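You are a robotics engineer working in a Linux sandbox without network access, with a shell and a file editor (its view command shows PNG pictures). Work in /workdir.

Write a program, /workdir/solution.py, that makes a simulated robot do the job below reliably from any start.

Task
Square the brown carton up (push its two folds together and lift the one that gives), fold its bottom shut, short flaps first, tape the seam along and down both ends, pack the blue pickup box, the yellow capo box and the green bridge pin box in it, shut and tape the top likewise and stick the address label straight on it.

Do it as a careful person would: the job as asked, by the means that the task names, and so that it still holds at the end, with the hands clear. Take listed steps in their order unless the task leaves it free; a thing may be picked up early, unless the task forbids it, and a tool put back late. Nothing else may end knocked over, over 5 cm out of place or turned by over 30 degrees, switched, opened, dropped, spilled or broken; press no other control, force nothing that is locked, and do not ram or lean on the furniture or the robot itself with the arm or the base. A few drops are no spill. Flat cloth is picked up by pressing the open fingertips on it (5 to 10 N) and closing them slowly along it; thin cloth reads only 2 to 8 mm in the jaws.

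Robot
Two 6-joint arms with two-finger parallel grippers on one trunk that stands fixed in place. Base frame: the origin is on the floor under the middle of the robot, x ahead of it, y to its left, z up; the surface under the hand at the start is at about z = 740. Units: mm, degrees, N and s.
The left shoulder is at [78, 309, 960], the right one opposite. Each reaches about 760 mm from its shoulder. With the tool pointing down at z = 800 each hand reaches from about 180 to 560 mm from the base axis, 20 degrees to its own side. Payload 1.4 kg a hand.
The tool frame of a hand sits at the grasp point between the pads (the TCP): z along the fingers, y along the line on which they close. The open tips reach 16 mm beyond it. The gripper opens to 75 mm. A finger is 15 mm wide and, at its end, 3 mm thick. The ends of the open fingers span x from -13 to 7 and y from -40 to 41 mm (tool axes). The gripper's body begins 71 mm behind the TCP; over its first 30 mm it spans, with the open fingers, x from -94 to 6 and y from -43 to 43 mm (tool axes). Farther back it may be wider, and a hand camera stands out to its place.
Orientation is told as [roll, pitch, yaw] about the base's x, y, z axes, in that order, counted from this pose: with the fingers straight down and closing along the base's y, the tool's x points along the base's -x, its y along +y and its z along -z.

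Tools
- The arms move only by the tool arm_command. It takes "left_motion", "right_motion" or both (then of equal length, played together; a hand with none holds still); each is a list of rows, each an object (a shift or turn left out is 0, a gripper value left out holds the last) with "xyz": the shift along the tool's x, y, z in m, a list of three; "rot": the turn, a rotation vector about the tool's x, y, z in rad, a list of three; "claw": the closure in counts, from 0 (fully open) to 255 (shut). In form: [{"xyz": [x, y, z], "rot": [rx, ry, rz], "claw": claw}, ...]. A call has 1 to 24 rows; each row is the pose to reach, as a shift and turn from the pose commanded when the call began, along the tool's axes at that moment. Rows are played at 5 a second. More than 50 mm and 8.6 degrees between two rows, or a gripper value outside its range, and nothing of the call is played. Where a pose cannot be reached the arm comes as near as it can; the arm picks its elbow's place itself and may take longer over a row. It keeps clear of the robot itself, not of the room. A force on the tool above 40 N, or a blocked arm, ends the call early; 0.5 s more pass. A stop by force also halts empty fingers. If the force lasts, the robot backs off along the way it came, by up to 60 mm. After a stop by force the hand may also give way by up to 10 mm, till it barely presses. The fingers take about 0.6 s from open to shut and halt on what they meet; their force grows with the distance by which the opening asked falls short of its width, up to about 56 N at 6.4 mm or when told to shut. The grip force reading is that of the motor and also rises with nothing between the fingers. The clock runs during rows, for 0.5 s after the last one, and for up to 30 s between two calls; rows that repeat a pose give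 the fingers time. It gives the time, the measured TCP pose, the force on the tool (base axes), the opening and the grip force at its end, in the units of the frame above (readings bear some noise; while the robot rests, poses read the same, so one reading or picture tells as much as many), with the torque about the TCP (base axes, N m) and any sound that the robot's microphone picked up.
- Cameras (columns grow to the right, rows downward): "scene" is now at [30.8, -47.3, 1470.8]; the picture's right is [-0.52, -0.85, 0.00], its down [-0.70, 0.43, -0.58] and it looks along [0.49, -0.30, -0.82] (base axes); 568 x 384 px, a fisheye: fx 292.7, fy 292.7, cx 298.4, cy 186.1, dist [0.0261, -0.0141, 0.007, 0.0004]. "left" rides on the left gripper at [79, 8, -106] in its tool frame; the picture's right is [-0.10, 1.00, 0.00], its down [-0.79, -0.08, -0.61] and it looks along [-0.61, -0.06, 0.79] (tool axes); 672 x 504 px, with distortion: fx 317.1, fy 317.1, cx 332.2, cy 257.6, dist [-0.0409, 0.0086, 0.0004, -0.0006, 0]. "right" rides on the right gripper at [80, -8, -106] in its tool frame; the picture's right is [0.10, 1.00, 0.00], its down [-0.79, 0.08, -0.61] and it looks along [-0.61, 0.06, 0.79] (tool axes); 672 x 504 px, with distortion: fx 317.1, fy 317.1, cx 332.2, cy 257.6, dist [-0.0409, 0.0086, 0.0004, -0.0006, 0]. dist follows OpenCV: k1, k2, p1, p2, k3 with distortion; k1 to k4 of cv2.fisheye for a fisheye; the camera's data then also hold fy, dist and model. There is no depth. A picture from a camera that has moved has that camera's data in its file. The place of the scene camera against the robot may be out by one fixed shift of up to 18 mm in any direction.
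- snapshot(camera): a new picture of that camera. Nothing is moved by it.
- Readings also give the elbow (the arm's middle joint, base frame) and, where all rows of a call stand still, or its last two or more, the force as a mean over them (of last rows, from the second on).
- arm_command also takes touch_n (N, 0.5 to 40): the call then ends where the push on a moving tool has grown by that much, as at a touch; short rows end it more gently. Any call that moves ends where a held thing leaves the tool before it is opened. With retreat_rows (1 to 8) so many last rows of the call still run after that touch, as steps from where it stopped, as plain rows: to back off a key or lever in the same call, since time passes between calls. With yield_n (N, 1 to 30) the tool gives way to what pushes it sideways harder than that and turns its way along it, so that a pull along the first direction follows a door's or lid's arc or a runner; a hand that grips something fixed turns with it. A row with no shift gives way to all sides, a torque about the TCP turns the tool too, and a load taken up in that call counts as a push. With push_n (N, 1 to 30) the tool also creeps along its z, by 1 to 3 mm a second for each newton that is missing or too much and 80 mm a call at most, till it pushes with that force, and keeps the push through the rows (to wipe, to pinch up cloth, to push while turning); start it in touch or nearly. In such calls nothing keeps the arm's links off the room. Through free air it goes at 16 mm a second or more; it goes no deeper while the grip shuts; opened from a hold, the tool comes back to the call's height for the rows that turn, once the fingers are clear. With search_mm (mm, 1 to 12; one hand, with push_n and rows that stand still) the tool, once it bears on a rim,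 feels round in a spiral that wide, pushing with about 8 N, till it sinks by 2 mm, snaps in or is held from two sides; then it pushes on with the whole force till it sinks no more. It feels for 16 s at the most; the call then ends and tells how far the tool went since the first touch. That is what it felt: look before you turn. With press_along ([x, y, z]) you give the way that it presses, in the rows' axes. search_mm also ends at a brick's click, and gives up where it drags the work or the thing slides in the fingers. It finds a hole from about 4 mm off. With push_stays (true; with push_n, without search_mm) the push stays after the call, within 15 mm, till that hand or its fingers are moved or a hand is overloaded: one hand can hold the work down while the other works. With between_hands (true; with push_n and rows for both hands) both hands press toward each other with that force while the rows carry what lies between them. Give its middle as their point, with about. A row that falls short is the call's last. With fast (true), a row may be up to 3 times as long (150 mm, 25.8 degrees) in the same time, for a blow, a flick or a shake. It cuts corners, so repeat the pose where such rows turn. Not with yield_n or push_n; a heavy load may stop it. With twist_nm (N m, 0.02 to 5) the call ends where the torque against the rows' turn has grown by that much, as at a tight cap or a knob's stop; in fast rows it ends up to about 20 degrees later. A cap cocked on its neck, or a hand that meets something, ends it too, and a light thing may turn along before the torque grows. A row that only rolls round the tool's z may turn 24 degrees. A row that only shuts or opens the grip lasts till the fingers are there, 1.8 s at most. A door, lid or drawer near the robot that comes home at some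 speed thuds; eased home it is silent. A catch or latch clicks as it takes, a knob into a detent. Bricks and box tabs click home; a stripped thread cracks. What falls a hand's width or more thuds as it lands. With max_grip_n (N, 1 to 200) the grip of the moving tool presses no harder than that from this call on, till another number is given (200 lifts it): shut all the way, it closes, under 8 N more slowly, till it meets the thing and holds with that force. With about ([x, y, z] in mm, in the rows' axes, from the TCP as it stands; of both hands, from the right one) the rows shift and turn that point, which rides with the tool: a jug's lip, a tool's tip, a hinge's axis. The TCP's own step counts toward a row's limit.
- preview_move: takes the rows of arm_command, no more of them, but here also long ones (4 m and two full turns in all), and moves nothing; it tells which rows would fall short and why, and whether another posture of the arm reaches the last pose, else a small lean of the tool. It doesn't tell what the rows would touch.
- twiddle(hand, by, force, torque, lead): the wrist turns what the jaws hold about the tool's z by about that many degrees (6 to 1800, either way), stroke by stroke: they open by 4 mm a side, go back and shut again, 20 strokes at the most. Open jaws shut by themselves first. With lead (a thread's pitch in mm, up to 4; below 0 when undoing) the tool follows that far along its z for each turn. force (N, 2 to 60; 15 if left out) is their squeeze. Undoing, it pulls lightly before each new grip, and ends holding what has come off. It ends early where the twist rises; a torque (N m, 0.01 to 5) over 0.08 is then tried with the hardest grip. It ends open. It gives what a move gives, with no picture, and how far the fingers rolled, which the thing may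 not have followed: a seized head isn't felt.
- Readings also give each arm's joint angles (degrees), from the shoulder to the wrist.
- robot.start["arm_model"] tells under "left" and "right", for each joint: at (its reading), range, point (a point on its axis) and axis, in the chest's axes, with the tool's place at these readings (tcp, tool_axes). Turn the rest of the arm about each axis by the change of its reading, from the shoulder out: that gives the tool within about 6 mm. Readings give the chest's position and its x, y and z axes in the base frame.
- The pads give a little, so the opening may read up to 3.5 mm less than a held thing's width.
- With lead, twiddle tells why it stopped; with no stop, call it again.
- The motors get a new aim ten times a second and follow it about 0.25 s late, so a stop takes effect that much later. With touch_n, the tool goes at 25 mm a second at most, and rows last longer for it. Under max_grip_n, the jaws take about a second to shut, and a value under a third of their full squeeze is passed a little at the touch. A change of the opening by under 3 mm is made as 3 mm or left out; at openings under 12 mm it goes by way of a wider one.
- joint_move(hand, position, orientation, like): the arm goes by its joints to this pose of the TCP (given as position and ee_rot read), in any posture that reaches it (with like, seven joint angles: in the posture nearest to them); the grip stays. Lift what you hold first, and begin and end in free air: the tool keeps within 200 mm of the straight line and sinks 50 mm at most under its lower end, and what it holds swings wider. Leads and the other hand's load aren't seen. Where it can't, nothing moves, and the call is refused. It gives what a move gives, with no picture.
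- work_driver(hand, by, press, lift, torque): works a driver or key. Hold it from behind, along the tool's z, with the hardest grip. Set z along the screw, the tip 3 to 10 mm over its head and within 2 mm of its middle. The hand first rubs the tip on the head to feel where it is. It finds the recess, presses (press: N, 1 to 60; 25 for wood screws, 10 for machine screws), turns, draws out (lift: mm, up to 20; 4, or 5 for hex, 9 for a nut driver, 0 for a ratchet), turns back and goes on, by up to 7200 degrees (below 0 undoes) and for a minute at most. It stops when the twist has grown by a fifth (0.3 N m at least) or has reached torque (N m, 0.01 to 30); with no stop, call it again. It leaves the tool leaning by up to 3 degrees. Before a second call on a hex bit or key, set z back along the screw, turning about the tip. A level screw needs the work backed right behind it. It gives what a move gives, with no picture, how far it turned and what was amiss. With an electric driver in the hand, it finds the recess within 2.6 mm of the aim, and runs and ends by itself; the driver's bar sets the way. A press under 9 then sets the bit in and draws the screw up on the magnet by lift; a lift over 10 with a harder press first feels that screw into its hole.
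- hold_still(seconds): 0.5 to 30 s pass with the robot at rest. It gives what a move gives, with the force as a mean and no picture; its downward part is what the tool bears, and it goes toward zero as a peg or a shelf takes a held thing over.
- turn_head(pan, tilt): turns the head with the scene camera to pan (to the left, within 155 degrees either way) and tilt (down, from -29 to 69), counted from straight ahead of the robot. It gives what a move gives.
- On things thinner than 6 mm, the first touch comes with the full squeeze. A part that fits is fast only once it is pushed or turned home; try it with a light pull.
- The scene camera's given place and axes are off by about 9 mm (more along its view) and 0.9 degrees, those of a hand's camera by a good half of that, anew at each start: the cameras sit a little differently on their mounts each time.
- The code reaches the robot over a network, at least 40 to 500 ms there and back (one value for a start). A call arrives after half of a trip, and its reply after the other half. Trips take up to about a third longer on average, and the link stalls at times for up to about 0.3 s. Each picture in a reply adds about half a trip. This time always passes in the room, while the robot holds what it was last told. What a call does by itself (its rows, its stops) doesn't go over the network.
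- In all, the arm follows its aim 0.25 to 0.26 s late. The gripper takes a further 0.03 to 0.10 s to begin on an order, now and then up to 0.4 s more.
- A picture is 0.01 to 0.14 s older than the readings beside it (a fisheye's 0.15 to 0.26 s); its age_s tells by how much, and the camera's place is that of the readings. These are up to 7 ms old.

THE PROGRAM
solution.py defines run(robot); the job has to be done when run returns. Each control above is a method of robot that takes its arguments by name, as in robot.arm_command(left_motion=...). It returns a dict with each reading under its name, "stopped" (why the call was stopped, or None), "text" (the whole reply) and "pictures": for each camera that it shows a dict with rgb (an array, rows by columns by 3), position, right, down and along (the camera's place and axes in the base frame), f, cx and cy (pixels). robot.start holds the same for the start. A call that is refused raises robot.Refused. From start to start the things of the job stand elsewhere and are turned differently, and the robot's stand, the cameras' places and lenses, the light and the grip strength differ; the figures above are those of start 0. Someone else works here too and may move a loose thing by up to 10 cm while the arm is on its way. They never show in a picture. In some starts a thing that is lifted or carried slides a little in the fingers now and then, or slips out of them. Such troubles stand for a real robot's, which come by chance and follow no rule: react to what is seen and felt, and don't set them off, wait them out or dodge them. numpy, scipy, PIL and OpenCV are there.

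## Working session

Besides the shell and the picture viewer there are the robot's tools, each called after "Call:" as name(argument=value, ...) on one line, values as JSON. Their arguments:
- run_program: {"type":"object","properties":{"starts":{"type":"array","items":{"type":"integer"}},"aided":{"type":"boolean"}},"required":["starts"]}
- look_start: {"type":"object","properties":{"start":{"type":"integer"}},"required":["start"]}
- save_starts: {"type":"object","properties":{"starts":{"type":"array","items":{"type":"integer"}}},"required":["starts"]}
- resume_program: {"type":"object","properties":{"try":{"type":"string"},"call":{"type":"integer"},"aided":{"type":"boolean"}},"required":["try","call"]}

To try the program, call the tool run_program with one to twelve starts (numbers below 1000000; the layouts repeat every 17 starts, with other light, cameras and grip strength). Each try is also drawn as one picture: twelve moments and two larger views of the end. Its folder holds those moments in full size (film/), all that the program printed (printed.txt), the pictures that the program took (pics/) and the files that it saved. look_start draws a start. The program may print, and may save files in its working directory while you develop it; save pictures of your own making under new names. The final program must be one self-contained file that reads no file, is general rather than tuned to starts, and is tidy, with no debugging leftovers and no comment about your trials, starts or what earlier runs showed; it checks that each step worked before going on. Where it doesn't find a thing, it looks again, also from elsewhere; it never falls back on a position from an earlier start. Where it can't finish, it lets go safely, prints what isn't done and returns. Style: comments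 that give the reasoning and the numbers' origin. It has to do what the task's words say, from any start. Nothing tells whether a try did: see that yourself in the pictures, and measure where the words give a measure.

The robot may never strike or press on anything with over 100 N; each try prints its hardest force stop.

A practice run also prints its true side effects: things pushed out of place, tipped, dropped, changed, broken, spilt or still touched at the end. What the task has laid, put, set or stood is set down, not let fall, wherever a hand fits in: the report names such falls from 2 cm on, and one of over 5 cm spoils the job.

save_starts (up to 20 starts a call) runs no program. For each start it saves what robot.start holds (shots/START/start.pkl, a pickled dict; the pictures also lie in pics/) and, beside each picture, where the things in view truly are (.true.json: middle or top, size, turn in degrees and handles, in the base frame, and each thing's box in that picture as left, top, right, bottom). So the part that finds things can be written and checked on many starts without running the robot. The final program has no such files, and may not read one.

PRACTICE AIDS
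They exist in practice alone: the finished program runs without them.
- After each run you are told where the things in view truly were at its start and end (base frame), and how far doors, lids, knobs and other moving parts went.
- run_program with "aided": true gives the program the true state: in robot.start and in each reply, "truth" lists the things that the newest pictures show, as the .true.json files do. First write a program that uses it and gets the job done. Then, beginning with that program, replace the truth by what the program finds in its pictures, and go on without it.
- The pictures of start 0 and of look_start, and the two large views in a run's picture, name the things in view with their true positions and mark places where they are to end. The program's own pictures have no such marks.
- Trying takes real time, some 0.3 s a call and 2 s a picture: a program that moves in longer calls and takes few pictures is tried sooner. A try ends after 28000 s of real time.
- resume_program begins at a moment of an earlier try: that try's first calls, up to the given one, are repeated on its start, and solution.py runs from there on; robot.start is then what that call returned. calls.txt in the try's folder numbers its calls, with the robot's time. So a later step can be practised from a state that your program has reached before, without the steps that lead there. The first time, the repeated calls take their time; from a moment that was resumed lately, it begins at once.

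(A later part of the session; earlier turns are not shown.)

```bash
cd /workdir && sed -n 1,300p src/f_carton.py
```

```text
# ------------------------------------------------------ work on the carton

# Where the carton stands for each kind of work: the ys and yaws for Bench.spot. Elsewhere a wrist comes
# to its limit, or an arm too near the other one.
FOR_SHORT_FLAPS = (-180, -165, -130), (-88, -88, -86)
FOR_LONG_FLAPS = (-260, -240, -210), (-90, -88, -84)
FOR_PACKING = (-225, -225, -215), (-82, -82, -82)
FOR_TAPE = (-320, -230, -180), (-77, -60, -55)
SLANTS = (22, 15, 8, 0, -8)


def pinching(arm, flap, end, slant, along, depth, back=0):
    """The pose at which a hand holds a long flap: coming from its own side, slanted to the flap's edge."""
    inward, u = -end * flap.R[:, 1], flap.R[:, 0] * arm.side * np.sign(flap.R[1, 0])
    return Pose(flap.p - (along + 10 * back) * u + (depth - FLAP / 2 - back * (depth + 22)) * inward,
                axes(cosd(slant) * u + sind(slant) * inward, cosd(slant) * inward - sind(slant) * u))


def by_corner(arm, carton, side, angle, force, back, slant):
    """The pose at which a hand holds an upper long flap by its corner, and presses down 64 mm inside the wall."""
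    end, wall = carton.upper_end, carton.wall(side)
    pose = pinching(arm, carton.flap(side, end, angle), end, slant, LONG / 2 - 14 + 42 * back, 12)
    return pose.pushing(-force * Z, pose.p + (64 - (pose.p - wall.p) @ wall.R[:, 2]) * wall.R[:, 2])


class Folder(Bench):
    """The steps that square, turn and fold the carton."""

    @property
    def weight(self):
        """Of the carton with what is in it (N)."""
        return 1.0 + 1.3 * len(self.packed)

    def square_up(self, higher):
        """Pushes the folds together, lifts the right one, and bends it far over: a crease gives back 50 degrees.

        The flat carton lies 2 degrees off dead centre, which leaves the push a lever of 3 mm. Half a millimetre
        of that is lost for each one by which a finger misses the hinge in the middle of a fold's thickness.
        So both hands lean, and poke the hinges with one corner of a fingertip, while the fingers' heel on the
        table sets its height. As the right fold opens, its layers make a notch in which that corner stays.
        """
        body, left, right = self.body, self.left, self.right
        level = rot_z(yaw_of(self.carton.R))
        u, flat = level[:, 0], self.carton.square < 4.5
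        start, deeper = (2, 0) if flat else (min(self.carton.square, 80), 7)    # once open, it yields to any push

        def at(angle):
            """The carton on its way up; it is pushed to the right to make room for the left hand."""
            return Carton(np.r_[self.carton.p[:2], TABLE + CARD] + np.interp(angle, (88, 92), (0, 85)) * u, level, angle)

        def jaws(roll, R):
            """The opening of the right jaws that brings the upper fingertip to the height of the hinge."""
            return flat * ((CARD + WIDE * sind(2) + higher) / (sind(roll) * R[2, 2]) - 6)

        def hold(angle, force, y, roll, R):
            out, up = (np.interp(angle, (70, 88), span) for span in ((0, 4), (0, 25)))
            spot = at(angle).at(-LONG / 2 - out, y, up)
            down = np.interp(angle, (55, 70), (7, 0)) * (force > 0)     # planted on the table, it stands firm
            return poking(spot, u, R @ rpy(-np.interp(angle, (88, 92), (roll, 57)), 0, 0)).pushing(force * u - down * Z, spot)

        def lead(angle, force, y, roll, R):
            spot = at(angle).at(LONG / 2 + WIDE * cosd(angle) + deeper, y, WIDE * sind(angle) - deeper)
            along = unit(at(angle).at(-LONG / 2, y) - spot) - np.interp(angle, (100, 150), (0, 1)) * Z
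            down = np.interp(angle, (2, 4, 20, 50), (2.5, 0, 0, 2)) * (force > 0)
            tilt = rpy(np.interp(angle, (20, 60), (roll if flat else 18, 3)), 0, 0)
            spot = spot - force * u     # between them, the links give a millimetre for each newton
            return poking(spot, -u, R @ tilt, jaws(roll, R)).pushing(force * unit(along) - down * Z, spot)

        def ways(y):
            """The ease of the worse hand, and each hand's way to push, so far from the middle of the folds."""
            found = {}
            for arm, pose, stages in ((left, hold, ((46, 20, 88), (92, 6, 92))), (right, lead, ((46, 8, 46), (88, 5, 88), (92, 5, 92), (135, 8, 135)))):
                shape, options = self.shape(arm, 9 * (arm is right)), []
                # Yawed outward and pitched forward, a fingertip leads with its near corner, which is the lower one.
                for roll, pitch, yaw in itertools.product((28, 33, 38, 43), (0, 8, 16, 24), (8, 18, 28, 38)):
                    way = (y, roll, level @ rot_z(90 - arm.side * yaw) @ rot_y(-pitch))
                    stations = [(pose(start, 0, *way).shifted(8 * arm.side * u + 25 * Z), near[2]), (pose(start, 20, *way), near[2])]
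                    stations += [(pose(angle, force, *way), near[state]) for angle, force, state in stages]
                    options.append((pitch / 100 + yaw / 150 + abs(roll - 40) / 50, shape, stations, way))
                found[arm] = easiest(options)
                DEV.chose(f'push the {arm.name} fold', found[arm][0], 0)  #dev
            return min(found[left][0], found[right][0]), {arm: way for arm, (_, way) in found.items()}

        near, room, best = {a: self.around(at(a)) for a in (2, 46, 88, 92, 135)}, -np.inf, None
        for y in (0, -25, 25, -42, 42):
            if room < 0.4:
                room, best = max((room, best), ways(y), key=lambda found: found[0])
        if room < -0.5:
            raise Unreachable("no way to push the folds")

        def both(angle, force):
            return {left: hold(angle, force, *best[left]), right: lead(angle, force, *best[right])}

        def beside(up):
            return {arm: pose.shifted((5 + deeper) * arm.side * u + up * Z) for arm, pose in both(start, 0).items()}

        def push(*steps):
            """Goes through (angle, force) steps, each but the first with the number of rows that it takes.

            Tells by how much the hands have come nearer to each other than they were meant to.
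            """
            rows = [both(*row) for a, b in zip(steps, steps[1:]) for row in np.linspace(a[:2], b[:2], b[2] + 1)[1:]]
            body.play({arm: [row[arm] for row in rows] for arm in body.arms})
            ahead = sum((arm.goal.p - arm.pose.p) @ u * arm.side for arm in body.arms)
            DEV.note('   ', steps[-1], 'ahead', round(ahead, 1), *[I(arm.pose.p - arm.goal.p) for arm in body.arms], right.width)  #dev
            if ahead > 35:
                raise Trouble("a finger has slipped off its fold")
            return ahead

        self.approach(lambda: beside(25), {left: 0, right: jaws(*best[right][1:])})
        self.expected = at(92).folded(85)
        body.move(beside(4), speed=30)
        body.settle(left, right, within=2)
        body.move({left: beside(-2)[left].pushing(-5 * Z), right: beside(-2)[right].pushing(-2 * Z * flat)}, speed=15)
        DEV.note('    landed', *[(arm.pose.p - arm.goal.p - 2 * Z).round(1) for arm in body.arms], right.width)  #dev
        if flat:
            most = min(22, *(10 * MOST_LEAD / arm.lead(pose) for arm, pose in both(2, 10).items()))     # what the softer arm can give
            # Pressed on the table, the right fingers would stick and then leap; so they skim up to their fold.
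            skimming = both(2, 0)[right].shifted((right.pose.p[2] + 0.5 - both(2, 0)[right].p[2]) * Z)
            body.move({right: [skimming.shifted(out * u) for out in (5, -5)]}, speed=10)
            push((2, 3), (2, 9, 5), (2, 9, 2))
            shut = push((2, 9), (4, 10, 3), (11, 11, 5), (11, 11, 1))
            DEV.opening(self, push, most)  #dev
            push((11, 11), (13, most, 6), (14, most, 4), (22, 14, 4))
            if push((22, 14), (36, 10, 5), (36, 10, 2)) < shut - 8:     # open so far, it is 16 mm shorter
                push((36, 10), (4, 8, 10), (2, 0, 4))
                raise Trouble("the carton does not open")
            push((36, 10), (54, 6, 6), (88, 3, 12), (88, 3, 2))
        else:
            push((start, 1), (start, np.interp(start, (10, 50), (11, 5)), 5), (max(start, 54), 5, 14), (88, 3, 12), (88, 3, 2))
        body.settle(left, within=6)     # on the table, the fingertip would jam as it pushes on
        DEV.peek(self, 88)  #dev
        push((88, 3), (92, 3, 9), (120, 4, 10), (133, 4, 7), (133, 5, 3))
        DEV.peek(self, 137)  #dev
        push((133, 5), (129, 3, 4), (92, 0, 10))
        body.move({left: left.goal.shifted(-25 * u + 15 * Z), right: right.goal.shifted(40 * u + 10 * Z)}, speed=60)

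    # ---------------------------------------------------------------- turning

    def slide(self, goal):
        """Moves the carton over the table between the fingertips, low down, where they don't skew it."""
        body, sense = self.body, np.sign(turn_of(goal.R @ self.carton.R.T)[2])
        way = self.carton.way_to(goal, 12)
        near = [(carton, self.around(carton)) for carton in way[::2]]

        def press(arm, carton, gap, lean, aside, follow, spin):
            wall = carton.wall(arm.name)
            spot = wall.at(z=-CARD / 2) + wall.R[:, :2] @ (-np.round(wall.R[2, :2]) * (wall.half[:2] - 32))
            spot = spot + 32 * sense * arm.side * np.cross(Z, carton.R[:, 0])       # off the middle, to turn it
            u = rot_z(aside) @ (follow * carton.R[:, 0] + (1 - follow) * way[6].R[:, 0])
            return touching(spot, wall.R[:, 2], leaning(-arm.side * u, lean, np.cross(u, Z)) @ rot_z(spin)).shifted(-gap * wall.R[:, 2])

        hows = {}
        for arm in body.arms:
            shape = self.shape(arm, 0)
            hows[arm] = best_of([(abs(how[0] - 32) / 60 + abs(how[1]) / 100 + (1 - how[2]) / 10 + abs(how[3]) / 200, shape,
                                  [(press(arm, carton, 0, *how), around) for carton, around in near] +
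                                  [(press(arm, carton, 15, *how), around) for carton, around in (near[0], near[-1])], how)
                                 for how in itertools.product((26, 32, 40, 50, 62), (0, 15, -15, 30, -30, -45), (1, 0.5, 0), (0, 45, -45))],
                                "slide the carton")
        self.approach(lambda: {arm: press(arm, self.carton, 15, *how) for arm, how in hows.items()}, dict.fromkeys(hows, 0))
        self.expected = goal = self.carton.set_down(goal.middle, goal.R)
        way = self.carton.way_to(goal, 8 + int(off_place(self.carton, goal) / 12))
        body.move({arm: press(arm, way[0], -5, *how) for arm, how in hows.items()}, speed=30)
        body.play({arm: [press(arm, carton, -5, *how).pushing(1.5 * self.weight * carton.wall(arm.name).R[:, 2])
                         for carton in way[:1] * 2 + way + way[-1:]] for arm, how in hows.items()})
        body.move({arm: press(arm, goal, 15, *how) for arm, how in hows.items()}, speed=40)

    def nudge(self, goal):
        """Pushes the carton toward the goal with one fingertip. Its weight rests about 85 mm from its middle, so a push beside that turns it."""
        def spot_on(carton, side, along, up):
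            wall = carton.wall(side)
            level = unit(np.cross(Z, wall.R[:, 2]))
            return wall.at(z=-CARD / 2) + sum(t * (abs(u @ wall.R) @ wall.half - 18) * u for t, u in ((along, level), (up, Z))), wall.R[:, 2]

        def pushed(by, *where):
            """The carton at five stages of a push that is so long."""
            way = [self.carton]
            for _ in range(4):
                spot, inward = spot_on(way[-1], *where)
                lever = np.cross(spot - way[-1].middle, inward)[2] / 85
                step = by / 4 / (1 + lever ** 2)
                way.append(way[-1].set_down(way[-1].middle + step * inward, rot_z(np.degrees(step * lever / 85)) @ way[-1].R))
            return way

        def press(carton, gap, where, heading, lean, spin):
            spot, inward = spot_on(carton, *where)
            toward = rot_z(heading) @ spot_on(self.carton, *where)[1]
            return touching(spot, inward, leaning(toward, lean, toward) @ rot_z(spin)).shifted(-gap * inward)

        options, things = [], self.things()
        shapes = {arm: self.shape(arm, 0) for arm in self.body.arms}
        for by, *where in itertools.product((35, 70), Carton.SIDES, (-1, -0.5, 0, 0.5, 1), (-1, 0)):
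            way = pushed(by, *where) if abs(self.carton.wall(where[0]).R[2, 2]) < 0.5 else [self.carton]
            gain = sum(sign * (np.linalg.norm(carton.middle - goal.middle) + 2 * abs(yaw_of(carton.R) - yaw_of(goal.R)))
                       for sign, carton in ((1, way[0]), (-1, way[-1])))
            if gain > 10 and room_between(way[-1].blocks(), things) > min(5, room_between(way[0].blocks(), things)):
                near = [(carton, gap, self.around(carton)) for carton, gap in ((way[0], 15), (way[-1], 0))]
                for how in itertools.product(range(-100, 101, 20), (25, 40, 55, 70), (0, 90, -90, 180)):
                    stations = [(press(carton, gap, where, *how), around) for carton, gap, around in near]
                    options += [(2 - gain / 50 + abs(how[0]) / 200 + abs(how[2]) / 600, shape, stations, (arm, by, where, how))
                                for arm, shape in shapes.items()]
        arm, by, where, how = best_of(options, "move the carton")
        self.approach(lambda: {arm: press(self.carton, 15, where, *how)}, {arm: 0})
        way = pushed(by, *where)
        self.expected = way[-1]
        self.body.move({arm: [press(carton, 0, where, *how) for carton in way] + [press(way[-1], 15, where, *how)]}, speed=30)

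    def place(self, goal):
        try:
            self.slide(goal)
        except Unreachable:
            self.nudge(goal)

    def stand_up(self, may_slide):
        """Takes the lying carton by the upper flap of its bottom, and rolls it over onto its top flaps.

        The flap's crease would not bear the carton, so its far edge stays on the table all the way. Where
        the hand can't get at the flap, the carton is only slid to a better place.
        """
        body, arm, key = self.body, self.left, ("back", -1)
        goal = self.spot(self.carton.placed(0, 0, 0, BOTTOM_UP), *FOR_SHORT_FLAPS)
        bends = np.interp(range(25), (0, 16, 24), (25, 25, 0))      # the hand leads by what the crease gives

        def grasp(carton, bend, back, slant, along):
            flap, u = carton.flap(*key, -bend), carton.R[:, 0]
            inward = flap.R[:, 1]
            return Pose(flap.p + along * u + (18 - FLAP / 2 - 40 * back) * inward - back * 10 * u,
                        axes(cosd(slant) * u + sind(slant) * inward, inward))

        def entry(carton, back, *how):
            return Pose(grasp(carton, -carton.flaps[key], back, *how).p, grasp(carton, bends[0], back, *how).R)

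        options, shape, things = [], self.shape(arm, 30), self.things()
        places = [self.carton.placed(goal.middle[0] + dx, goal.middle[1] + dy, yaw)
                  for dx in (-25, 0, 25) for dy in (-20, 15) for yaw in (-108, -98, -88)] if may_slide else []
        for first in [self.carton] + places:
            way = first.way_to(goal, 6)
            near = [self.around(carton, [key]) for carton in way]
            cost = off_place(first, self.carton) / 2000 + 0.3 * (first is not self.carton)
            cost += np.linalg.norm((first.middle - goal.middle)[:2]) / 400
            cost += max(0, 10 - min(room_between(carton.blocks(), things) for carton in way)) / 8
            for how in itertools.product((22, 30, 40, 50), (0, -20, -40)):
                stations = [(entry(first, back, *how), near[0]) for back in (1, 0)] + [(grasp(goal, 0, 1, *how), near[-1])]
                stations += [(grasp(carton, bend, 0, *how), around) for carton, bend, around in zip(way, bends[::4], near)]
                options.append((cost + abs(how[1] + 20) / 150 + abs(how[0] - 30) / 60, shape, stations, (first, *how)))
        while True:
            first, *how = best_of(options, "stand the carton up")
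            if first is self.carton:
                break
            try:
                return self.slide(first)
            except Unreachable:
                options = [option for option in options if option[-1][0] is not first]
        self.approach(lambda: {arm: entry(self.carton, 1, *how)}, {arm: 40})
        body.move({arm: entry(self.carton, 0, *how)}, speed=50)
        body.move({arm: grasp(self.carton, bends[0], 0, *how)}, speed=30, widths={arm: 0})
        self.seize(arm, "flap", 1.2, 6)
        self.expected = goal = self.carton.set_down(goal.middle, goal.R)
        body.play({arm: [grasp(carton, bend, 0, *how).pushing(0.6 * Z) for carton, bend in zip(self.carton.way_to(goal, 24), bends)]})
        body.move({arm: [grasp(goal, 0, 0, *how)] * 3})
        body.grip({arm: 24})
        body.move({arm: grasp(goal, 0, 1, *how)}, speed=60)

    def tip_over(self, toward):
        """Turns the carton a quarter about its length, on the shortest way toward the given roll.

        The fingertips squeeze its ends 6 cm off its middle of mass, on the side that is to come up, so it
        swings round by its own weight as they lift it.
        """
        body, force = self.body, 5.0
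        roll = self.carton.roll + (90 if (toward - self.carton.roll) % 360 == 90 else -90)
        goal = self.spot(self.carton.placed(0, 0, 0, toward), *(FOR_PACKING if self.taped else FOR_SHORT_FLAPS))
        yaw = yaw_of(goal.R) if roll % 180 else (yaw_of(goal.R) + yaw_of(self.carton.R)) / 2
        goal = self.carton.placed(*goal.middle[:2], yaw, roll)
        pivot = goal.R[2, 1:] * [48, 60] - self.carton.R[2, 1:] * [14, 8]
        near = [(carton, self.around(carton)) for carton in self.carton.way_to(goal, 3)]

        def press(arm, carton, gap, lean, aside, spin):
            inward = -arm.side * carton.R[:, 0]
            spot = carton.middle + carton.R @ [arm.side * (LONG / 2 + CARD), *pivot]
            R = leaning(rot_z(aside) @ inward, lean, np.cross(carton.R[:, 0], Z)) @ rot_z(spin)
            return touching(spot, inward, R).shifted(-gap * inward)

        hows = {}
        for arm in body.arms:
            shape = self.shape(arm, 0)
            hows[arm] = best_of([(abs(how[0] - 45) / 60 + abs(abs(how[1]) - 15) / 100 + abs(how[2]) / 300, shape,
                                  [(press(arm, carton, 0, *how), around) for carton, around in near] +
                                  [(press(arm, carton, 15, *how), around) for carton, around in (near[0], near[-1])], how)
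                                 for how in itertools.product((32, 40, 50, 60), (0, 15, -15, 30, -30, -40, -50), (0, 30, -30))],
                                "turn the carton")
        self.approach(lambda: {arm: press(arm, self.carton, 15, *how) for arm, how in hows.items()}, dict.fromkeys(hows, 0))
        self.expected, first = goal, self.carton
        steps = [(first, 0, newtons) for newtons in np.linspace(0, force, 5)]
        steps += [(carton, lift, force) for carton, lift in zip(first.way_to(goal, 24), np.interp(range(25), (0, 8, 18, 24), (0, 8, 8, 0)))]
        steps += [(goal, -3, newtons) for newtons in np.linspace(force, 0, 6)]
        body.move({arm: press(arm, first, -2, *how) for arm, how in hows.items()}, speed=30)
```

```bash
cd /workdir && sed -n 300,310p src/f_carton.py; for d in runs/10[4-7]_start*; do echo -n "$(basename $d): "; grep -B1 -A14 "== .*turn the carton" $d/log.txt | grep -E "watch|==" | sed -E 's/ +/ /g; s/ sq.*//; s/== [0-9]+ turn the carton from/>>/; s/degrees.*//; s/^ ?[0-9]+ watch//' | grep -v "^==" | tr '\n' ' '; echo; done
```

```text
        body.move({arm: press(arm, first, -2, *how) for arm, how in hows.items()}, speed=30)
        body.play({arm: [press(arm, carton, -2, *how).shifted(lift * Z).pushing(-newtons * arm.side * carton.R[:, 0] + 0.06 * lift * Z)
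                         for carton, lift, newtons in steps] for arm, how in hows.items()})
        body.move({arm: press(arm, goal, 15, *how) for arm, how in hows.items()}, speed=40)

    # ---------------------------------------------------------------- folding

    def drag(self, arm, grasp, goal):
        """Moves the carton to the goal by a flap. grasp gives the hand's pose for any place of the carton."""
        goal = self.carton.set_down(goal.middle, goal.R)
        if off_place(self.carton, goal) > 12:
104_start35:  [421 -234 866] y-56 r270 >> 270   [423 -225 820] y-73 r180 >> 180  
104_start36:  [432 -224 868] y-55 r270 >> 270  
104_start38:  [428 -221 866] y-55 r270 >> 270   [387 -231 818] y-66 r180 >> 180  
104_start41:  [543 -171 867] y-32 r270 >> 270   [542 -170 865] y-32 r270 >> 270   [542 -170 865] y-32 r270 >> 270   [542 -170 865] y-32 r270 >> 270   [542 -170 865] y-32 r270 >> 270   [542 -170 865] y-32 r270 >> 270   [542 -170 865] y-32 r270 >> 270  
104_start43:  [376 -288 866] y-68 r270 >> 270   [373 -231 818] y-75 r180 >> 180  
104_start44:  [482 -177 866] y-53 r270 >> 270   [438 -218 818] y-64 r180 >> 180  
104_start46:  [442 -224 867] y-51 r270 >> 270   [419 -227 820] y-70 r180 >> 180  
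104_start47:  [433 -221 867] y-54 r270 >> 270   [464 -205 818] y-65 r180 >> 180  
105_start51:  [430 -222 867] y-56 r270 >> 270 to 90   [422 -225 821] y-73 r180 >> 180 to 90  
105_start54:  [428 -223 867] y-56 r270 >> 270 to 90   [424 -224 819] y-74 r180 >> 180 to 90  
105_start56:  [443 -220 867] y-50 r270 >> 270 to 90   [412 -231 821] y-64 r180 >> 180 to 90  
105_start57:  [427 -224 867] y-54 r270 >> 270 to 90   [423 -225 818] y-73 r180 >> 180 to 90  
105_start58:  [495 -182 867] y-48 r270 >> 270 to 90   [437 -226 820] y-63 r180 >> 180 to 90  
105_start60:  [385 -293 866] y-64 r270 >> 270 to 90   [373 -230 819] y-72 r180 >> 180 to 90  
105_start61:  [492 -182 867] y-51 r270 >> 270 to 90   [440 -224 821] y-65 r180 >> 180 to 90  
105_start64:  [474 -214 867] y-32 r270 >> 270 to 90   [428 -181 867] y-45 r270 >> 270 to 90   [421 -224 818] y-67 r180 >> 180 to 90  
106_start48:  [463 -218 866] y-38 r270 >> 270 to 90   [450 -202 866] y-60 r270 >> 270 to 90   [411 -228 818] y-70 r180 >> 180 to 90  
106_start49:  [433 -222 866] y-54 r270 >> 270 to 90   [422 -224 818] y-71 r180 >> 180 to 90  
106_start50:  [431 -222 867] y-56 r270 >> 270 to 90   [325 -282 820] y-68 r180 >> 180 to 90  
106_start52:  [415 -237 867] y-58 r270 >> 270 to 90   [417 -225 820] y-73 r180 >> 180 to 90  
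106_start53:  [427 -223 868] y-55 r270 >> 270 to 90   [440 -218 819] y-71 r180 >> 180 to 90  
106_start59:  [393 -272 867] y-62 r270 >> 270 to 90   [408 -226 820] y-77 r180 >> 180 to 90  
106_start62:  [429 -223 868] y-56 r270 >> 270 to 90   [361 -260 821] y-59 r180 >> 180 to 90  
106_start77:  [385 -293 867] y-65 r270 >> 270 to 90   [380 -226 819] y-78 r180 >> 180 to 90  
107_start55:  [422 -222 866] y-56 r270 >> 270 to 90   [414 -227 819] y-75 r180 >> 180 to 90  
107_start63:  [443 -224 866] y-51 r270 >> 270 to 90   [411 -229 820] y-64 r180 >> 180 to 90  
107_start66:  [455 -221 867] y-43 r270 >> 270 to 90   [419 -225 819] y-67 r180 >> 180 to 90  
107_start68:  [432 -222 867] y-56 r270 >> 270 to 90   [428 -226 820] y-75 r180 >> 180 to 90  
107_start69:  [414 -236 866] y-57 r270 >> 270 to 90   [421 -225 819] y-74 r180 >> 180 to 90  
107_start75:  [512 -167 866] y-40 r270 >> 270 to 90   [473 -216 867] y-40 r270 >> 270 to 90   [436 -197 867] y-59 r270 >> 270 to 90   [436 -226 820] y-68 r180 >> 180 to 90  
107_start78:  [473 -188 867] y-53 r270 >> 270 to 90  
107_start81:  [431 -223 866] y-53 r270 >> 270 to 90   [419 -222 818] y-71 r180 >> 180 to 90  
```

```bash
cd /workdir && cat src/d_carton.py; ls runs/107_start78 | head -30; ls runs/107_start78/film
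```

```text
# ------------------------------------------------------------------ the carton

CARD = 3.5
LONG, WIDE, TALL = 220.0, 150.0, 101.5      # inside; the folds hinge at the inner faces
FLAP = 74.7
FACE = (TALL + CARD) / 2    # from the middle to a shut end
LYING, UPRIGHT, ON_BACK, BOTTOM_UP = 0, 90, 180, 270     # its roll about its length; it comes lying on its front
LEG = 50.0                  # the tape runs so far down the ends, as on the leaflet; the two strips don't quite meet


class Carton:
    """The carton in its own axes: x along its length to the right, y from its bottom to its top.

    Its origin is the middle of the front wall's inner face, and z points from there into it.
    square is the angle of the folds: 0 when flat, 90 when squared up.
    """
    SIDES = ("front", "right", "back", "left")

    def __init__(self, p, R, square, flaps=None):
        self.p, self.R, self.square = np.array(p, float), R, square
        self.flaps = dict(flaps or {(side, end): 0.0 for side in self.SIDES for end in (-1, 1)})

    def at(self, x=0.0, y=0.0, z=0.0):
        return self.p + self.R @ [x, y, z]

    @property
    def middle(self):
        return self.at(x=WIDE / 2 * cosd(self.square), z=WIDE / 2 * sind(self.square))

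    def moved(self, middle, R):
        return Carton(middle - R @ self.R.T @ (self.middle - self.p), R, self.square, self.flaps)

    def folded(self, square, fixed="front"):
        """The carton with its folds at another angle, and one long wall where it was."""
        shift = self.wall(fixed).p - Carton(self.p, self.R, square).wall(fixed).p
        return Carton(self.p + shift, self.R, square, self.flaps)

    def bent(self, flaps):
        return Carton(self.p, self.R, self.square, {**self.flaps, **flaps})

    @property
    def upper_end(self):
        return 1 if self.R[2, 1] > 0 else -1

    @property
    def way(self):
        """The direction of the seams, to the left."""
        return self.R[:, 0] * np.sign(self.R[1, 0])

    @property
    def near_side(self):
        return "front" if self.R[0, 2] > 0 else "back"

    @property
    def far_side(self):
        return "back" if self.R[0, 2] > 0 else "front"

    def wall(self, side):
        """A wall as a block: x along it, y to the top, z inward."""
        c, s = WIDE * cosd(self.square), WIDE * sind(self.square)
        x, z, angle, length = {"front": (0, 0, 0, LONG), "back": (c, s, 180, LONG),
                               "right": (c / 2 + LONG / 2, s / 2, self.square, WIDE),
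                               "left": (c / 2 - LONG / 2, s / 2, self.square + 180, WIDE)}[side]
        R = self.R @ rot_y(-angle)
        return Block(self.at(x=x, z=z) - CARD / 2 * R[:, 2], R, [length, TALL, CARD])

    def flap(self, side, end, angle=None):
        """A flap (end -1: at the bottom, 1: at the top) as a block in the axes of its wall."""
        wall = self.wall(side)
        R = wall.R @ rot_x(end * (self.flaps[side, end] if angle is None else angle))
        hinge = wall.at(y=end * (TALL / 2 - (0 if side in ("front", "back") else CARD)))    # short ones lie deeper
        return Block(hinge + end * FLAP / 2 * R[:, 1], R, [2 * wall.half[0] - 2 * CARD, FLAP, CARD])

    def blocks(self, without=()):
        return [self.wall(side) for side in self.SIDES] + [self.flap(*key) for key in self.flaps if key not in without]

    @property
    def lowest(self):
        return min(block.p[2] - abs(block.R[2]) @ block.half for block in self.blocks())

    @property
    def roll(self):
        """LYING, BOTTOM_UP, ON_BACK or UPRIGHT."""
        return 90 * round(atan2d(self.R[2, 1], self.R[2, 2]) / 90) % 360

    def set_down(self, middle, R, above=0.0):
        """The carton standing on the table with these axes, its middle over the given point."""
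        middle = np.array([middle[0], middle[1], 0.0])
        return self.moved(middle + (TABLE + above - self.moved(middle, R).lowest) * Z, R)

    def placed(self, x, y, yaw, roll=None):
        return self.set_down((x, y), rot_z(yaw) @ rot_x(self.roll if roll is None else roll))

    def way_to(self, goal, steps):
        """The carton as it turns and shifts evenly to the goal, always on the table."""
        poses = (Pose(self.middle, self.R).toward(Pose(goal.middle, goal.R), t) for t in np.linspace(0, 1, steps + 1))
        return [self.set_down(pose.p, pose.R) for pose in poses]
calls.txt
film
film.png
log.txt
pics
printed.txt
q0003.pkl
q0005.pkl
q0007.pkl
q0009.pkl
q0011.pkl
q0013.pkl
q0015.pkl
q0017.pkl
q0019.pkl
q0021.pkl
q0025.pkl
q0027.pkl
q0029.pkl
q0031.pkl
q0033.pkl
q0035.pkl
q0037.pkl
q0039.pkl
q0041.pkl
q0046.pkl
q0047.pkl
q0048.pkl
q0050.pkl
q0051.pkl
00_0s.png
01_62s.png
02_152s.png
03_270s.png
04_399s.png
05_464s.png
06_621s.png
07_705s.png
08_755s.png
09_857s.png
10_920s.png
11_1021s.png
```

```bash
cd /workdir && grep -n -A22 "== 374 turn" runs/107_start78/log.txt | cut -c1-220; grep -E "^ ?38[0-9] " runs/107_start78/trace.txt | cut -c1-260; sed -n '378,392p' runs/107_start78/calls.txt | cut -c1-200
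```

```text
305:== 374 turn the carton from 270 to 90 degrees #1 (632 s)
306-dry spot 0.17 [441 -220 792] y-82 r90 sq87 
307-choose turn the carton 0.93 [50, 15, 0] 
308-choose turn the carton 1.0 [40, -50, 0] 
309-route left 0.0 11 [13 13] 
310-route right 0.0 11 [13. -3.] 
311-recheck 0.85 [-0.3 -0.2  1.3]
312-   379 close [473 -188 868] y-53 r270 sq88 FB90 RB90 BB90 BT-3 LB90 | err [0 2 2] [0 0 0] sq-0 
313-route left 0.0 9 [13 13] 
314-route right 0.0 9 [13 13] 
315-carton 0.11 [ 427.2 -216.4  822.8] 180
316-carton 0.08 [ 474.4 -181.2  864.7] 270
317-carton 0.44 [ 385.5 -229.8  824.7] 180
318-carton 0.4 [ 377.  -220.9  825.5] 180
319-carton 0.74 [ 352.  -236.1  865.9] 270
320-carton 0.74 [ 352.1 -236.2  865.9] 270
321-carton 0.3 [ 394.9 -213.5  822.8] 180
322-carton 0.23 [ 484.5 -155.3  863.2] 270
323-box blue pickup box [100.  52.  36.] [407.9  74.7 117.9  -1.4] 0.87
324-box yellow capo box [95. 48. 28.] [538.8  52.4 124.5  -1. ] 0.82
325-box green bridge pin box [70. 42. 26.] [640.6  42.5  70.5  -1. ] 0.8
326-gun [ 537.9 -551.3   28.5    0.     0.    -0. ] 0.89
327-label [728.5  28.1 -95.2   0.4] 0.98
380 l tip [345 -119 854] err [-2 2 -3] 0d want [0 0 0] F [-1 1 1] read [1 1 -1] w0 lag3 | r tip [505 -330 854] err [-1 0 2] 0d want [0 0 0] F [0 0 0] read [0 1 0] w0 lag5 |
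381 l tip [345 -119 854] err [-2 2 -4] 0d want [0 0 0] F [-1 1 1] read [1 0 -1] w0 lag3 | r tip [505 -330 854] err [-1 0 2] 0d want [0 0 0] F [0 0 0] read [-2 0 0] w0 lag5 |
382 l tip [345 -119 854] err [-2 2 -3] 0d want [0 0 0] F [0 1 0] read [0 -1 -1] w0 lag12 | r tip [505 -330 854] err [-1 0 0] 0d want [0 0 0] F [0 0 0] read [0 0 -1] w0 lag8 |
383 l tip [345 -119 854] err [1 1 -1] 0d want [0 0 0] F [0 0 0] read [0 0 -2] w0 lag13 |
384 l tip [356 -133 854] err [2 1 4] 0d want [0 0 0] F [2 -3 -2] read [-1 1 1] w0 lag4 | r tip [495 -317 854] err [1 0 -3] 0d want [0 0 0] F [0 0 1] read [3 -2 0] w0 lag6 |
385 l tip [384 -119 880] err [-7 -25 86] 6d want [0 0 0] F [1 -2 -1] read [0 -1 1] w0 lag10 | r tip [473 -332 880] err [-19 18 46] 7d want [0 0 0] F [0 0 2] read [3 -1 1] w0 lag6 |
386 l tip [384 -119 880] err [1 -3 6] 1d want [0 0 0] F [1 -1 -1] read [1 0 1] w0 lag11 | r tip [473 -332 880] err [-4 5 -5] 2d want [0 0 0] F [-1 -1 1] read [0 1 1] w0 lag5 |
387 l tip [378 -104 883] err [1 -1 2] 0d want [0 0 0] F [1 -2 -1] read [1 -1 0] w0 lag5 | r tip [479 -348 883] err [0 1 0] 0d want [0 0 0] F [0 0 1] read [-3 1 0] w0 lag4 |
388 l tip [292 116 1073] err [-1 -1 -1] 0d want [0 0 0] F [0 2 1] read [-1 -1 0] w0 lag7 |
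389 r tip [294 -353 1037] err [0 3 1] 0d want [0 0 0] F [-2 -1 3] read [1 0 1] w0 lag3 |
378 656.0 s snapshot
379 656.2 s snapshot
380 657.4 s arm_command
381 658.4 s arm_command
382 659.4 s arm_command
383 660.4 s arm_command
384 661.8 s arm_command
385 667.2 s arm_command
386 670.3 s arm_command
387 671.5 s arm_command
388 674.2 s arm_command
389 676.9 s arm_command
390 677.0 s snapshot
391 677.1 s snapshot
392 677.3 s snapshot
```

```bash
cd /workdir && for r in 106_start50 106_start62 104_start36; do echo "#### $r"; grep -A16 "== .*turn the carton from 270" runs/$r/log.txt | cut -c1-200 | head -40; done; cat dev/devlib.py | head -150
```

```text
#### 106_start50
== 365 turn the carton from 270 to 90 degrees #1 (641 s)
dry spot 0.01 [417 -224 792] y-82 r90 sq86 
choose turn the carton 0.82 [50, 0, 0] 
choose turn the carton 1.0 [40, -40, 0] 
route right 0.0 26 [13 13] 
route left 0.0 11 [13. 12.] 
route right 0.0 23 [13. -2.] 
recheck 0.79 [0.5 1.4 0.4]
   373 close [432 -221 867] y-55 r270 sq88 FB90 RB90 BB90 BT-4 LB90 | err [1 2 1] [0 0 0] sq0 
route left 0.0 9 [13. 13.] 
route right 0.0 9 [13 13] 
carton 0.13 [ 418.7 -239.5  824. ] 180
carton 0.05 [ 439.2 -216.5  865.5] 270
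carton 0.92 [ 324.9 -281.9  820.1] 180
box blue pickup box [100.  36.  52.] [276.2 243.1 100.5   0.7] 0.61
box blue pickup box (100, 52, 36) [283.6 244.6 100.9   0.4] 0.75
box yellow capo box [95. 48. 28.] [364.3 110.7 133.4   0.3] 0.91
#### 106_start62
== 371 turn the carton from 270 to 90 degrees #1 (609 s)
dry spot 0.01 [417 -224 792] y-82 r90 sq86 
choose turn the carton 0.82 [50, 0, 0] 
choose turn the carton 1.0 [40, -50, 0] 
route right 0.0 26 [13 13] 
route left 0.0 11 [13. 12.] 
route right 0.0 22 [13. -2.] 
recheck 0.73 [-0.7  0.5  0.8]
   378 close [428 -223 868] y-55 r270 sq87 FB90 RB90 BB90 BT-3 LB90 | err [1 0 2] [0 0 0] sq-1 
route left 0.0 9 [13. 13.] 
route right 0.0 9 [13 13] 
carton 0.23 [ 425.6 -223.   822.8] 180
carton 0.08 [ 418.1 -235.1  866.1] 270
carton 0.93 [ 361.3 -259.9  820.7] 180
box blue pickup box [100.  52.  36.] [257.5  78.7 110.3   1.3] 0.89
box yellow capo box [95. 48. 28.] [408.6  68.5 135.9   0.8] 0.89
box green bridge pin box [70. 42. 26.] [449.  186.7 127.1   0.2] 0.8
#### 104_start36
== 392 turn the carton from 270 degrees #1 (660 s)
dry spot 0.01 [417 -224 792] y-82 r90 sq87 
choose turn the carton 0.82 [50, -15, 0] 
choose turn the carton 1.0 [40, -50, 0] 
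route left 0.0 10 [13 13] 
route right 0.0 11 [13. -3.] 
recheck 0.84 [ 0.3 -0.4  0.2]
   397 close [433 -224 868] y-55 r270 sq87 FB90 RB90 BB90 BT-3 LB90 | err [2 0 2] [0 0 1] sq-1 
route left 0.0 9 [13 13] 
route right 0.0 8 [13 13] 
carton 0.11 [ 409.1 -230.2  821.3] 180
carton 0.11 [ 433.  -235.9  865. ] 270
carton 0.17 [ 380.8 -226.3  822.4] 180
carton 0.19 [ 371.3 -308.1  821.7] 180
carton 0.81 [ 344.1 -279.   867.1] 270
box blue pickup box [100.  52.  36.] [361.7 191.8  85.6   0.2] 0.88
box yellow capo box [95. 48. 28.] [474.3  91.9  92.9  -0.3] 0.81


import os, time, warnings, base64, traceback
warnings.simplefilter('ignore')
np.set_printoptions(precision=1, suppress=True, linewidth=200)
def I(v): return '[' + ' '.join(f'{x:.0f}' for x in np.round(v) + 0) + ']'
def brief(m, flaps=True):
    return f"{I(m.middle)} y{yaw_of(m.R):.0f} r{m.roll} sq{m.square:.0f} " + ' '.join(f"{k[0][0].upper()}{'BT'[k[1] > 0]}{v:.0f}" for k, v in m.flaps.items() if abs(v) > 2.5 and flaps)
class Dev:
    """development hooks: logging, state saving for resume"""
    def __init__(s):
        s.f = open('log.txt', 'w', buffering=1) if os.path.exists('.link') else None
        s.tr = open('trace.txt', 'w', buffering=1) if s.f else None
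        s.n = 0; s.truth = {}; s.states = {}; s.t0 = time.time(); s.gauge = None; s.job = None; s.seen = None; s.stop_at = None; s.aided = False; s.want = False
    def note(s, *a): print(*a, file=s.f)
    def hook(s, robot):
        dev = s
        class Proxy:
            start = robot.start; Refused = robot.Refused
            def __getattr__(p, name):
                def g(**kw):
                    dev.n += 1; r = getattr(robot, name)(**kw); dev.eat(r); return r
                return g
        s.eat(robot.start); return Proxy()
    def eat(s, r):
        for t in r.get('truth') or []: s.truth[t['name']] = dict(t, n=s.n); s.aided = True
    def moved(s, b, paths):
        r = b.reply
        if s.f: print(s.n, *[f"{a.name[0]} tip {I(a.goal.p + TIP * a.goal.R[:, 2])} err {I(a.pose.p + TIP * a.pose.R[:, 2] - a.goal.p - TIP * a.goal.R[:, 2])} {a.pose.apart(a.goal)[1]:.0f}d want {I(a.goal.force)} F {I(a.force_at(a.pose.p + TIP * a.pose.R[:, 2]))} read {I(r[a.name + '_contact_force'])} w{a.width:.0f} lag{a.told.apart(a.chain(a.q)[2])[0]:.0f} |" for a in paths], file=s.tr)
        if r['stopped']: s.note(s.n, 'STOP', r['stopped'][:110])
        extra = [l for l in r['text'].split('\n') if any(w in l for w in ('thud', 'short', 'clear of', 'snap', 'leant'))]
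        if extra: s.note(s.n, 'TEXT', extra)
    def pack(s, job):
        b = job.body; robot, reply = b.robot, b.reply; b.robot = None; b.reply = {k: v for k, v in reply.items() if k not in ('pictures', 'truth')}
        try: return dumps(dict(job=job, gauge=s.gauge, seen=s.seen))
        finally: b.robot, b.reply = robot, reply
    def step(s, job, name):
        s.note(f'== {s.n} {name} #{job.tries[name]} ({time.time() - s.t0:.0f} s)')
        job.tries[name] -= 1; s.states[s.n] = (name, s.pack(job)); job.tries[name] += 1
        if s.f: pickle.dump(s.states, open('states.pkl', 'wb'))
        if s.stop_at and s.stop_at(job, name): raise SystemExit
    def looked(s, b, cam, r):
        c = r['pictures'][cam]; k = 1 if cam == 'scene' else -1
        cv2.imwrite(f'v{s.n:04d}{cam[0]}.jpg', c['rgb'][::k, ::k, ::-1], [1, 90])
        d = dict(c); d['rgb'] = cv2.imencode('.png', c['rgb'])[1]
        pickle.dump(dict(n=s.n, cam=cam, pic=d, truth=r.get('truth'), state=s.pack(s.job)), open(f'q{s.n:04d}.pkl', 'wb'))
    def chose(s, what, e, score):
        if e == -np.inf: return s.note('choose', what, 'NONE')
        shape, st, ans = s.best; txt = ''
        if e < 0.3:
            k = int(np.argmin([ease(shape, [x]) for x in st])); txt = f'station {k}/{len(st)} ' + why(st[k][1], shape, st[k][0])
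        s.note('choose', what, round(e, 2), [x for x in ans if np.isscalar(x)] if isinstance(ans, tuple) else ans, txt)
    def surveyed(s, job, error):
        s.note('survey dz', error[2].round(1), 'front', job.front, 'border', job.border, 'leaflet', I(job.leaflet.p), 'gun', job.gun and I(job.gun.p), 'label', job.label and I(job.label.p), list(job.boxes))
        if not s.aided: return
        pairs = [(b.p, s.truth[k]['centre']) for k, b in job.boxes.items() if k in s.truth] + [(job.carton.wall('front').p, s.truth['brown carton']['centre'])]
        if job.gun and 'red tape gun' in s.truth: pairs.append((job.gun.p + job.gun.R @ [-141.5, 50.3, 1], s.truth['red tape gun']['centre']))
        a, t = np.array(pairs, float).transpose(1, 0, 2); a0, t0 = a.mean(0), t.mean(0); a, t = a - a0, t - t0
        R = rot_z(atan2d((t[:, 0] * a[:, 1] - t[:, 1] * a[:, 0]).sum(), (t[:, :2] * a[:, :2]).sum())); s.gauge = (R, (a0 - R @ t0) * [1, 1, 0])
        s.note('gauge', (a0 - t0).round(1), round(yaw_of(R), 2), 'res', abs(a - t @ R.T).max(0).round(1))
    def at(s, p): return s.gauge[0] @ np.array(p, float) + s.gauge[1]
    def true_carton(s, like):
        """the carton as the truth has it, in the calibration's frame"""
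        fresh = {k[13:]: t for k, t in s.truth.items() if k.startswith('brown carton') and t['n'] >= s.n - 2}
        if len(fresh) < 3: return None
        old = s.seen or like
        a = next((t['now'] if k != 'back wall' else 180 - t['now'] for k, t in fresh.items() if k.endswith('wall')), old.square)
        flaps = {**old.flaps, **{(k.split()[0], 1 if 'top' in k else -1): t['now'] for k, t in fresh.items() if k.endswith('flap')}}
        def res(x, R):
            m = Carton(x[:3], turn(x[3:]) @ R, a, flaps)
            r = [(m.wall(k.split()[0] if k else 'front') if not k.endswith('flap') else m.flap(k.split()[0], 1 if 'top' in k else -1)).p - s.at(t['centre']) for k, t in fresh.items() if k != 'inside']
            return np.r_[np.ravel(r), x[3:] * 1e-3]
        f, R = min(((least_squares(res, np.r_[c.p, 0, 0, 0], args=(c.R,)), c.R) for c in (like, old)), key=lambda r: r[0].cost)
        m = s.seen = Carton(f.x[:3], turn(f.x[3:]) @ R, a, flaps); m.fresh = [k for k in fresh if k.endswith('flap')]; return m
    def watched(s, job, what, arm=None):
        if arm: return s.note('     ', s.n, what, *[f'{a.name[0]} err {I(a.pose.p - a.goal.p)} F {I(a.force_at(a.pose.p + TIP * a.pose.R[:, 2]))}' for a in job.body.arms if a is arm or a.goal.force.any()])
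        c = job.carton; txt = ''
        if s.gauge:
            def off(name, p):
                t = s.truth.get(name); return I(p - s.at(t['centre'])) if t and t['n'] >= s.n - 2 else None
            if what in ('watch', 'close'):
                m = s.true_carton(c)
                if m:
                    bad = [f"{k[0][0].upper()}{'BT'[k[1] > 0]}{v:.0f}" for k, v in m.flaps.items() if abs(v - c.flaps[k]) > 5 and f"{k[0]} {'top' if k[1] > 0 else 'bottom'} flap" in m.fresh]
                    txt = f'| err {I(c.middle - m.middle)} {I(turn_of(c.R @ m.R.T))} sq{c.square - m.square:.0f} ' + ('TRUE ' + ' '.join(bad) if bad else '')
            elif what == 'gun': txt = f"gun err {off('red tape gun', job.gun.p + job.gun.R @ [-141.5, 50.3, 1])}"
            elif what == 'label': txt = f"label err {off('address label', job.label.p)}"
            elif what in job.boxes or what in job.packed:
                t = s.truth.get(what); txt = f'err {off(what, {**job.boxes, **job.contents()}[what].p)}'
                if what in job.packed and t: txt += f" in carton {I((s.at(t['centre']) - c.middle) @ c.R)} yaw {t['yaw'] - yaw_of(c.R):.0f} tilt {t['tilt']} age {s.n - t['n']}"
        s.note('  ', s.n, what, brief(c) if what in ('watch', 'close') else '', txt)
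    def peek(s, job, what):
        if not (s.f and s.aided and s.peeking): return
        job.body.look('scene'); w = [t['now'] if 'back' not in k else 180 - t['now'] for k, t in s.truth.items() if k.startswith('brown carton') and k.endswith('wall') and 'now' in t and t['n'] == s.n]
        s.note('      peek', s.n, what, w[:1], *[I(a.force_at(a.pose.p + TIP * a.pose.R[:, 2])) for a in job.body.arms])
    peeking = False
    def opening(s, job, push, most): pass
    def rolled(s, job, step):
        R = job.right; e = (R.pose.p + R.pose.R @ job.held.p - R.goal.p - R.goal.R @ job.held.p); w = job.carton.way
        s.note('     ', s.n, 'roll', I(step), 'err', I([e @ w, e @ np.cross(w, Z), e[2]]), 'w', R.width, 'L', I(job.left.pose.p - job.left.goal.p), len(job.body.heard))
    def in_hand(s, job, what):
        job.glance(job.right) if what != 'label' else job.glance(job.left, job.right)
        t = s.truth.get('red tape gun'); R = job.right.pose
        if what == 'label' or not s.gauge or not t or t['n'] < s.n - 1: return s.note('  ', s.n, 'in hand', what, s.truth.get('address label') if what == 'label' else '')
        G = Pose(R.p + R.R @ job.held.p, R.R @ job.held.R)
        s.note('  ', s.n, 'in hand', what, 'centre', I((s.at(t['centre']) - G.p) @ G.R - [-141.5, 50.3, 1]), 'handle', I((s.at(t['handles'][0]) - G.p) @ G.R - [-235, 32, 1]), 'tilt', t['tilt'], round(np.degrees(np.arccos(G.R[2, 2]))), 'w', job.right.width)
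def dumps(o):
    import io
    class P(pickle.Pickler):
        def reducer_override(p, x):
            if type(x).__name__ in ('Job', 'Body', 'Arm', 'Pose', 'Block', 'Carton'): return dict, (), None, None, iter([('__class', type(x).__name__), *x.__dict__.items()])
            return NotImplemented
    f = io.BytesIO(); P(f).dump(o); return f.getvalue()
def loads(b):
    done = {}
    def conv(x):
        if id(x) in done: return done[id(x)]
        if isinstance(x, dict) and '__class' in x:
            o = done[id(x)] = object.__new__(globals()[x['__class']]); o.__dict__.update(dict(eases={}, stuck=None, smoothed=False, failed_grasps=[], dead_ends=[], out_of_reach=collections.defaultdict(list)) if x['__class'] == 'Job' else {}); o.__dict__.update({k: conv(v) for k, v in x.items() if k != '__class' and not (k == 'out_of_reach' and isinstance(v, collections.Counter))}); return o
        if type(x) is dict: return {k: conv(v) for k, v in x.items()}
        if type(x) is collections.defaultdict: return collections.defaultdict(list, {k: conv(v) for k, v in x.items()})
        if type(x) in (list, tuple): return type(x)(map(conv, x))
        return x
    raw = pickle.loads(b); return conv(raw)
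def why(obs,shape,pose):
    points, radii, room = shape.spheres(pose)
    gap = obs.gaps(points)-radii-shape.want
    b,k=np.unravel_index(gap.argmin(),gap.shape)
    o=f'room {shape.arm.room(pose):.0f} q{I(shape.arm.joints_for(pose))} gap {gap.min():.0f} to {b} {I(obs.p[b])} by {I(shape.balls[k]) if k<len(shape.balls) else k-len(shape.balls)}'
    told=shape.spheres(pose,True)[0]; deck=(obs.gaps(told,slice(1,2))[0]-np.where(radii==LENS,28,13)-radii).min()
    if deck<5: o+=f' deck {deck:.0f}'
    if obs.other:
        for t in (False,True):
            p,_,room=shape.spheres(pose,t); m,r,its=obs.other[t]; d=cdist(p,m)-r-radii[:,None]-np.maximum(room[:,None],its)
            o+=f' other{int(t)} {d.min():.0f}'
    return o
def overlay(scale=2, most=3, pad=25):
    """crops of the last fit: green = matched, red = not; big = rim"""
    outlines, own, ok, sd = DEV.fitted; ims = []; k = 0; order = np.argsort([-len(o.block) for o in outlines])[:most]
    for i, o in enumerate(outlines):
        good = ok[k:k + len(o.block)]; k += len(o.block)
        if i not in order: continue
        lo = np.maximum(o.pixels.min(0) - pad, 0).astype(int); hi = (o.pixels.max(0) + pad).astype(int)
        im = o.view.rgb[lo[1]:hi[1], lo[0]:hi[0]]; s = min(440 / im.shape[1], 330 / im.shape[0]); im = cv2.resize(im, None, fx=s, fy=s, interpolation=cv2.INTER_CUBIC)
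        for p, g, r in zip((o.pixels - lo + .5) * s - .5, good, o.rim): cv2.circle(im, tuple((p * 16).astype(int)), 24 if r else 10, (0, 255, 0) if g else (255, 0, 0), -1, cv2.LINE_AA, 4)
        if o.view.arm: im = im[::-1, ::-1]
        t = np.zeros((330, 440, 3), np.uint8); t[:im.shape[0], :im.shape[1]] = im[:330, :440]; ims.append(t)
    return np.hstack(ims + [np.zeros((330, 440, 3), np.uint8)] * (most - len(ims)))[..., ::-1]
RESUME = None
DEV = Dev()
```

```bash
cd /workdir && cat dev/b.py; sed -n 150,220p dev/devlib.py
```

```text
# b.py [run call] [< experiment] : build solution.py from src/*.py + dev hooks + the experiment on stdin (default: the whole job)
import sys,pickle,glob,base64
lib=''.join(open(f).read() for f in sorted(glob.glob('/workdir/src/*.py')))+open('/workdir/dev/devlib.py').read()
if len(sys.argv)>2:
    h=pickle.load(open(glob.glob(f'/workdir/runs/{sys.argv[1]}/states.pkl')[0],'rb')); n=int(sys.argv[2])
    lib=lib.replace('RESUME = None',f'RESUME = ({n}, {base64.b64encode(h[n][1])!r})')
exp='' if sys.stdin.isatty() else sys.stdin.read()
open('/workdir/solution.py','w').write(lib+(exp or 'def run(robot): dev_run(robot)\n'))
DEV = Dev()
def dev_job(robot):
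    robot = DEV.hook(robot)
    if RESUME:
        d = loads(base64.b64decode(RESUME[1])); job = DEV.job = d['job']; DEV.n, DEV.gauge, DEV.seen = RESUME[0], d['gauge'], d['seen']
        job.body.robot = robot; job.body.take(robot.start)
    else:
        job = DEV.job = Job(robot); job.survey()
    return job
def dev_run(robot, stop_at=None):
    DEV.stop_at = stop_at
    try:
        job = dev_job(robot); left = job.work(); DEV.note('END', left, DEV.n, round(time.time() - DEV.t0), 'clock', job.body.reply['clock']); print('END', left)
        t = DEV.truth.get('address label')
        if t and DEV.gauge: DEV.note('label', I((DEV.at(t['centre']) - job.carton.middle) @ job.carton.R), 'yaw', t['yaw'] - yaw_of(job.carton.R), t['tilt'], t['size'])
    except SystemExit: DEV.note('END stop')
    except Exception: DEV.note('END crash', traceback.format_exc()); print('crash')
```

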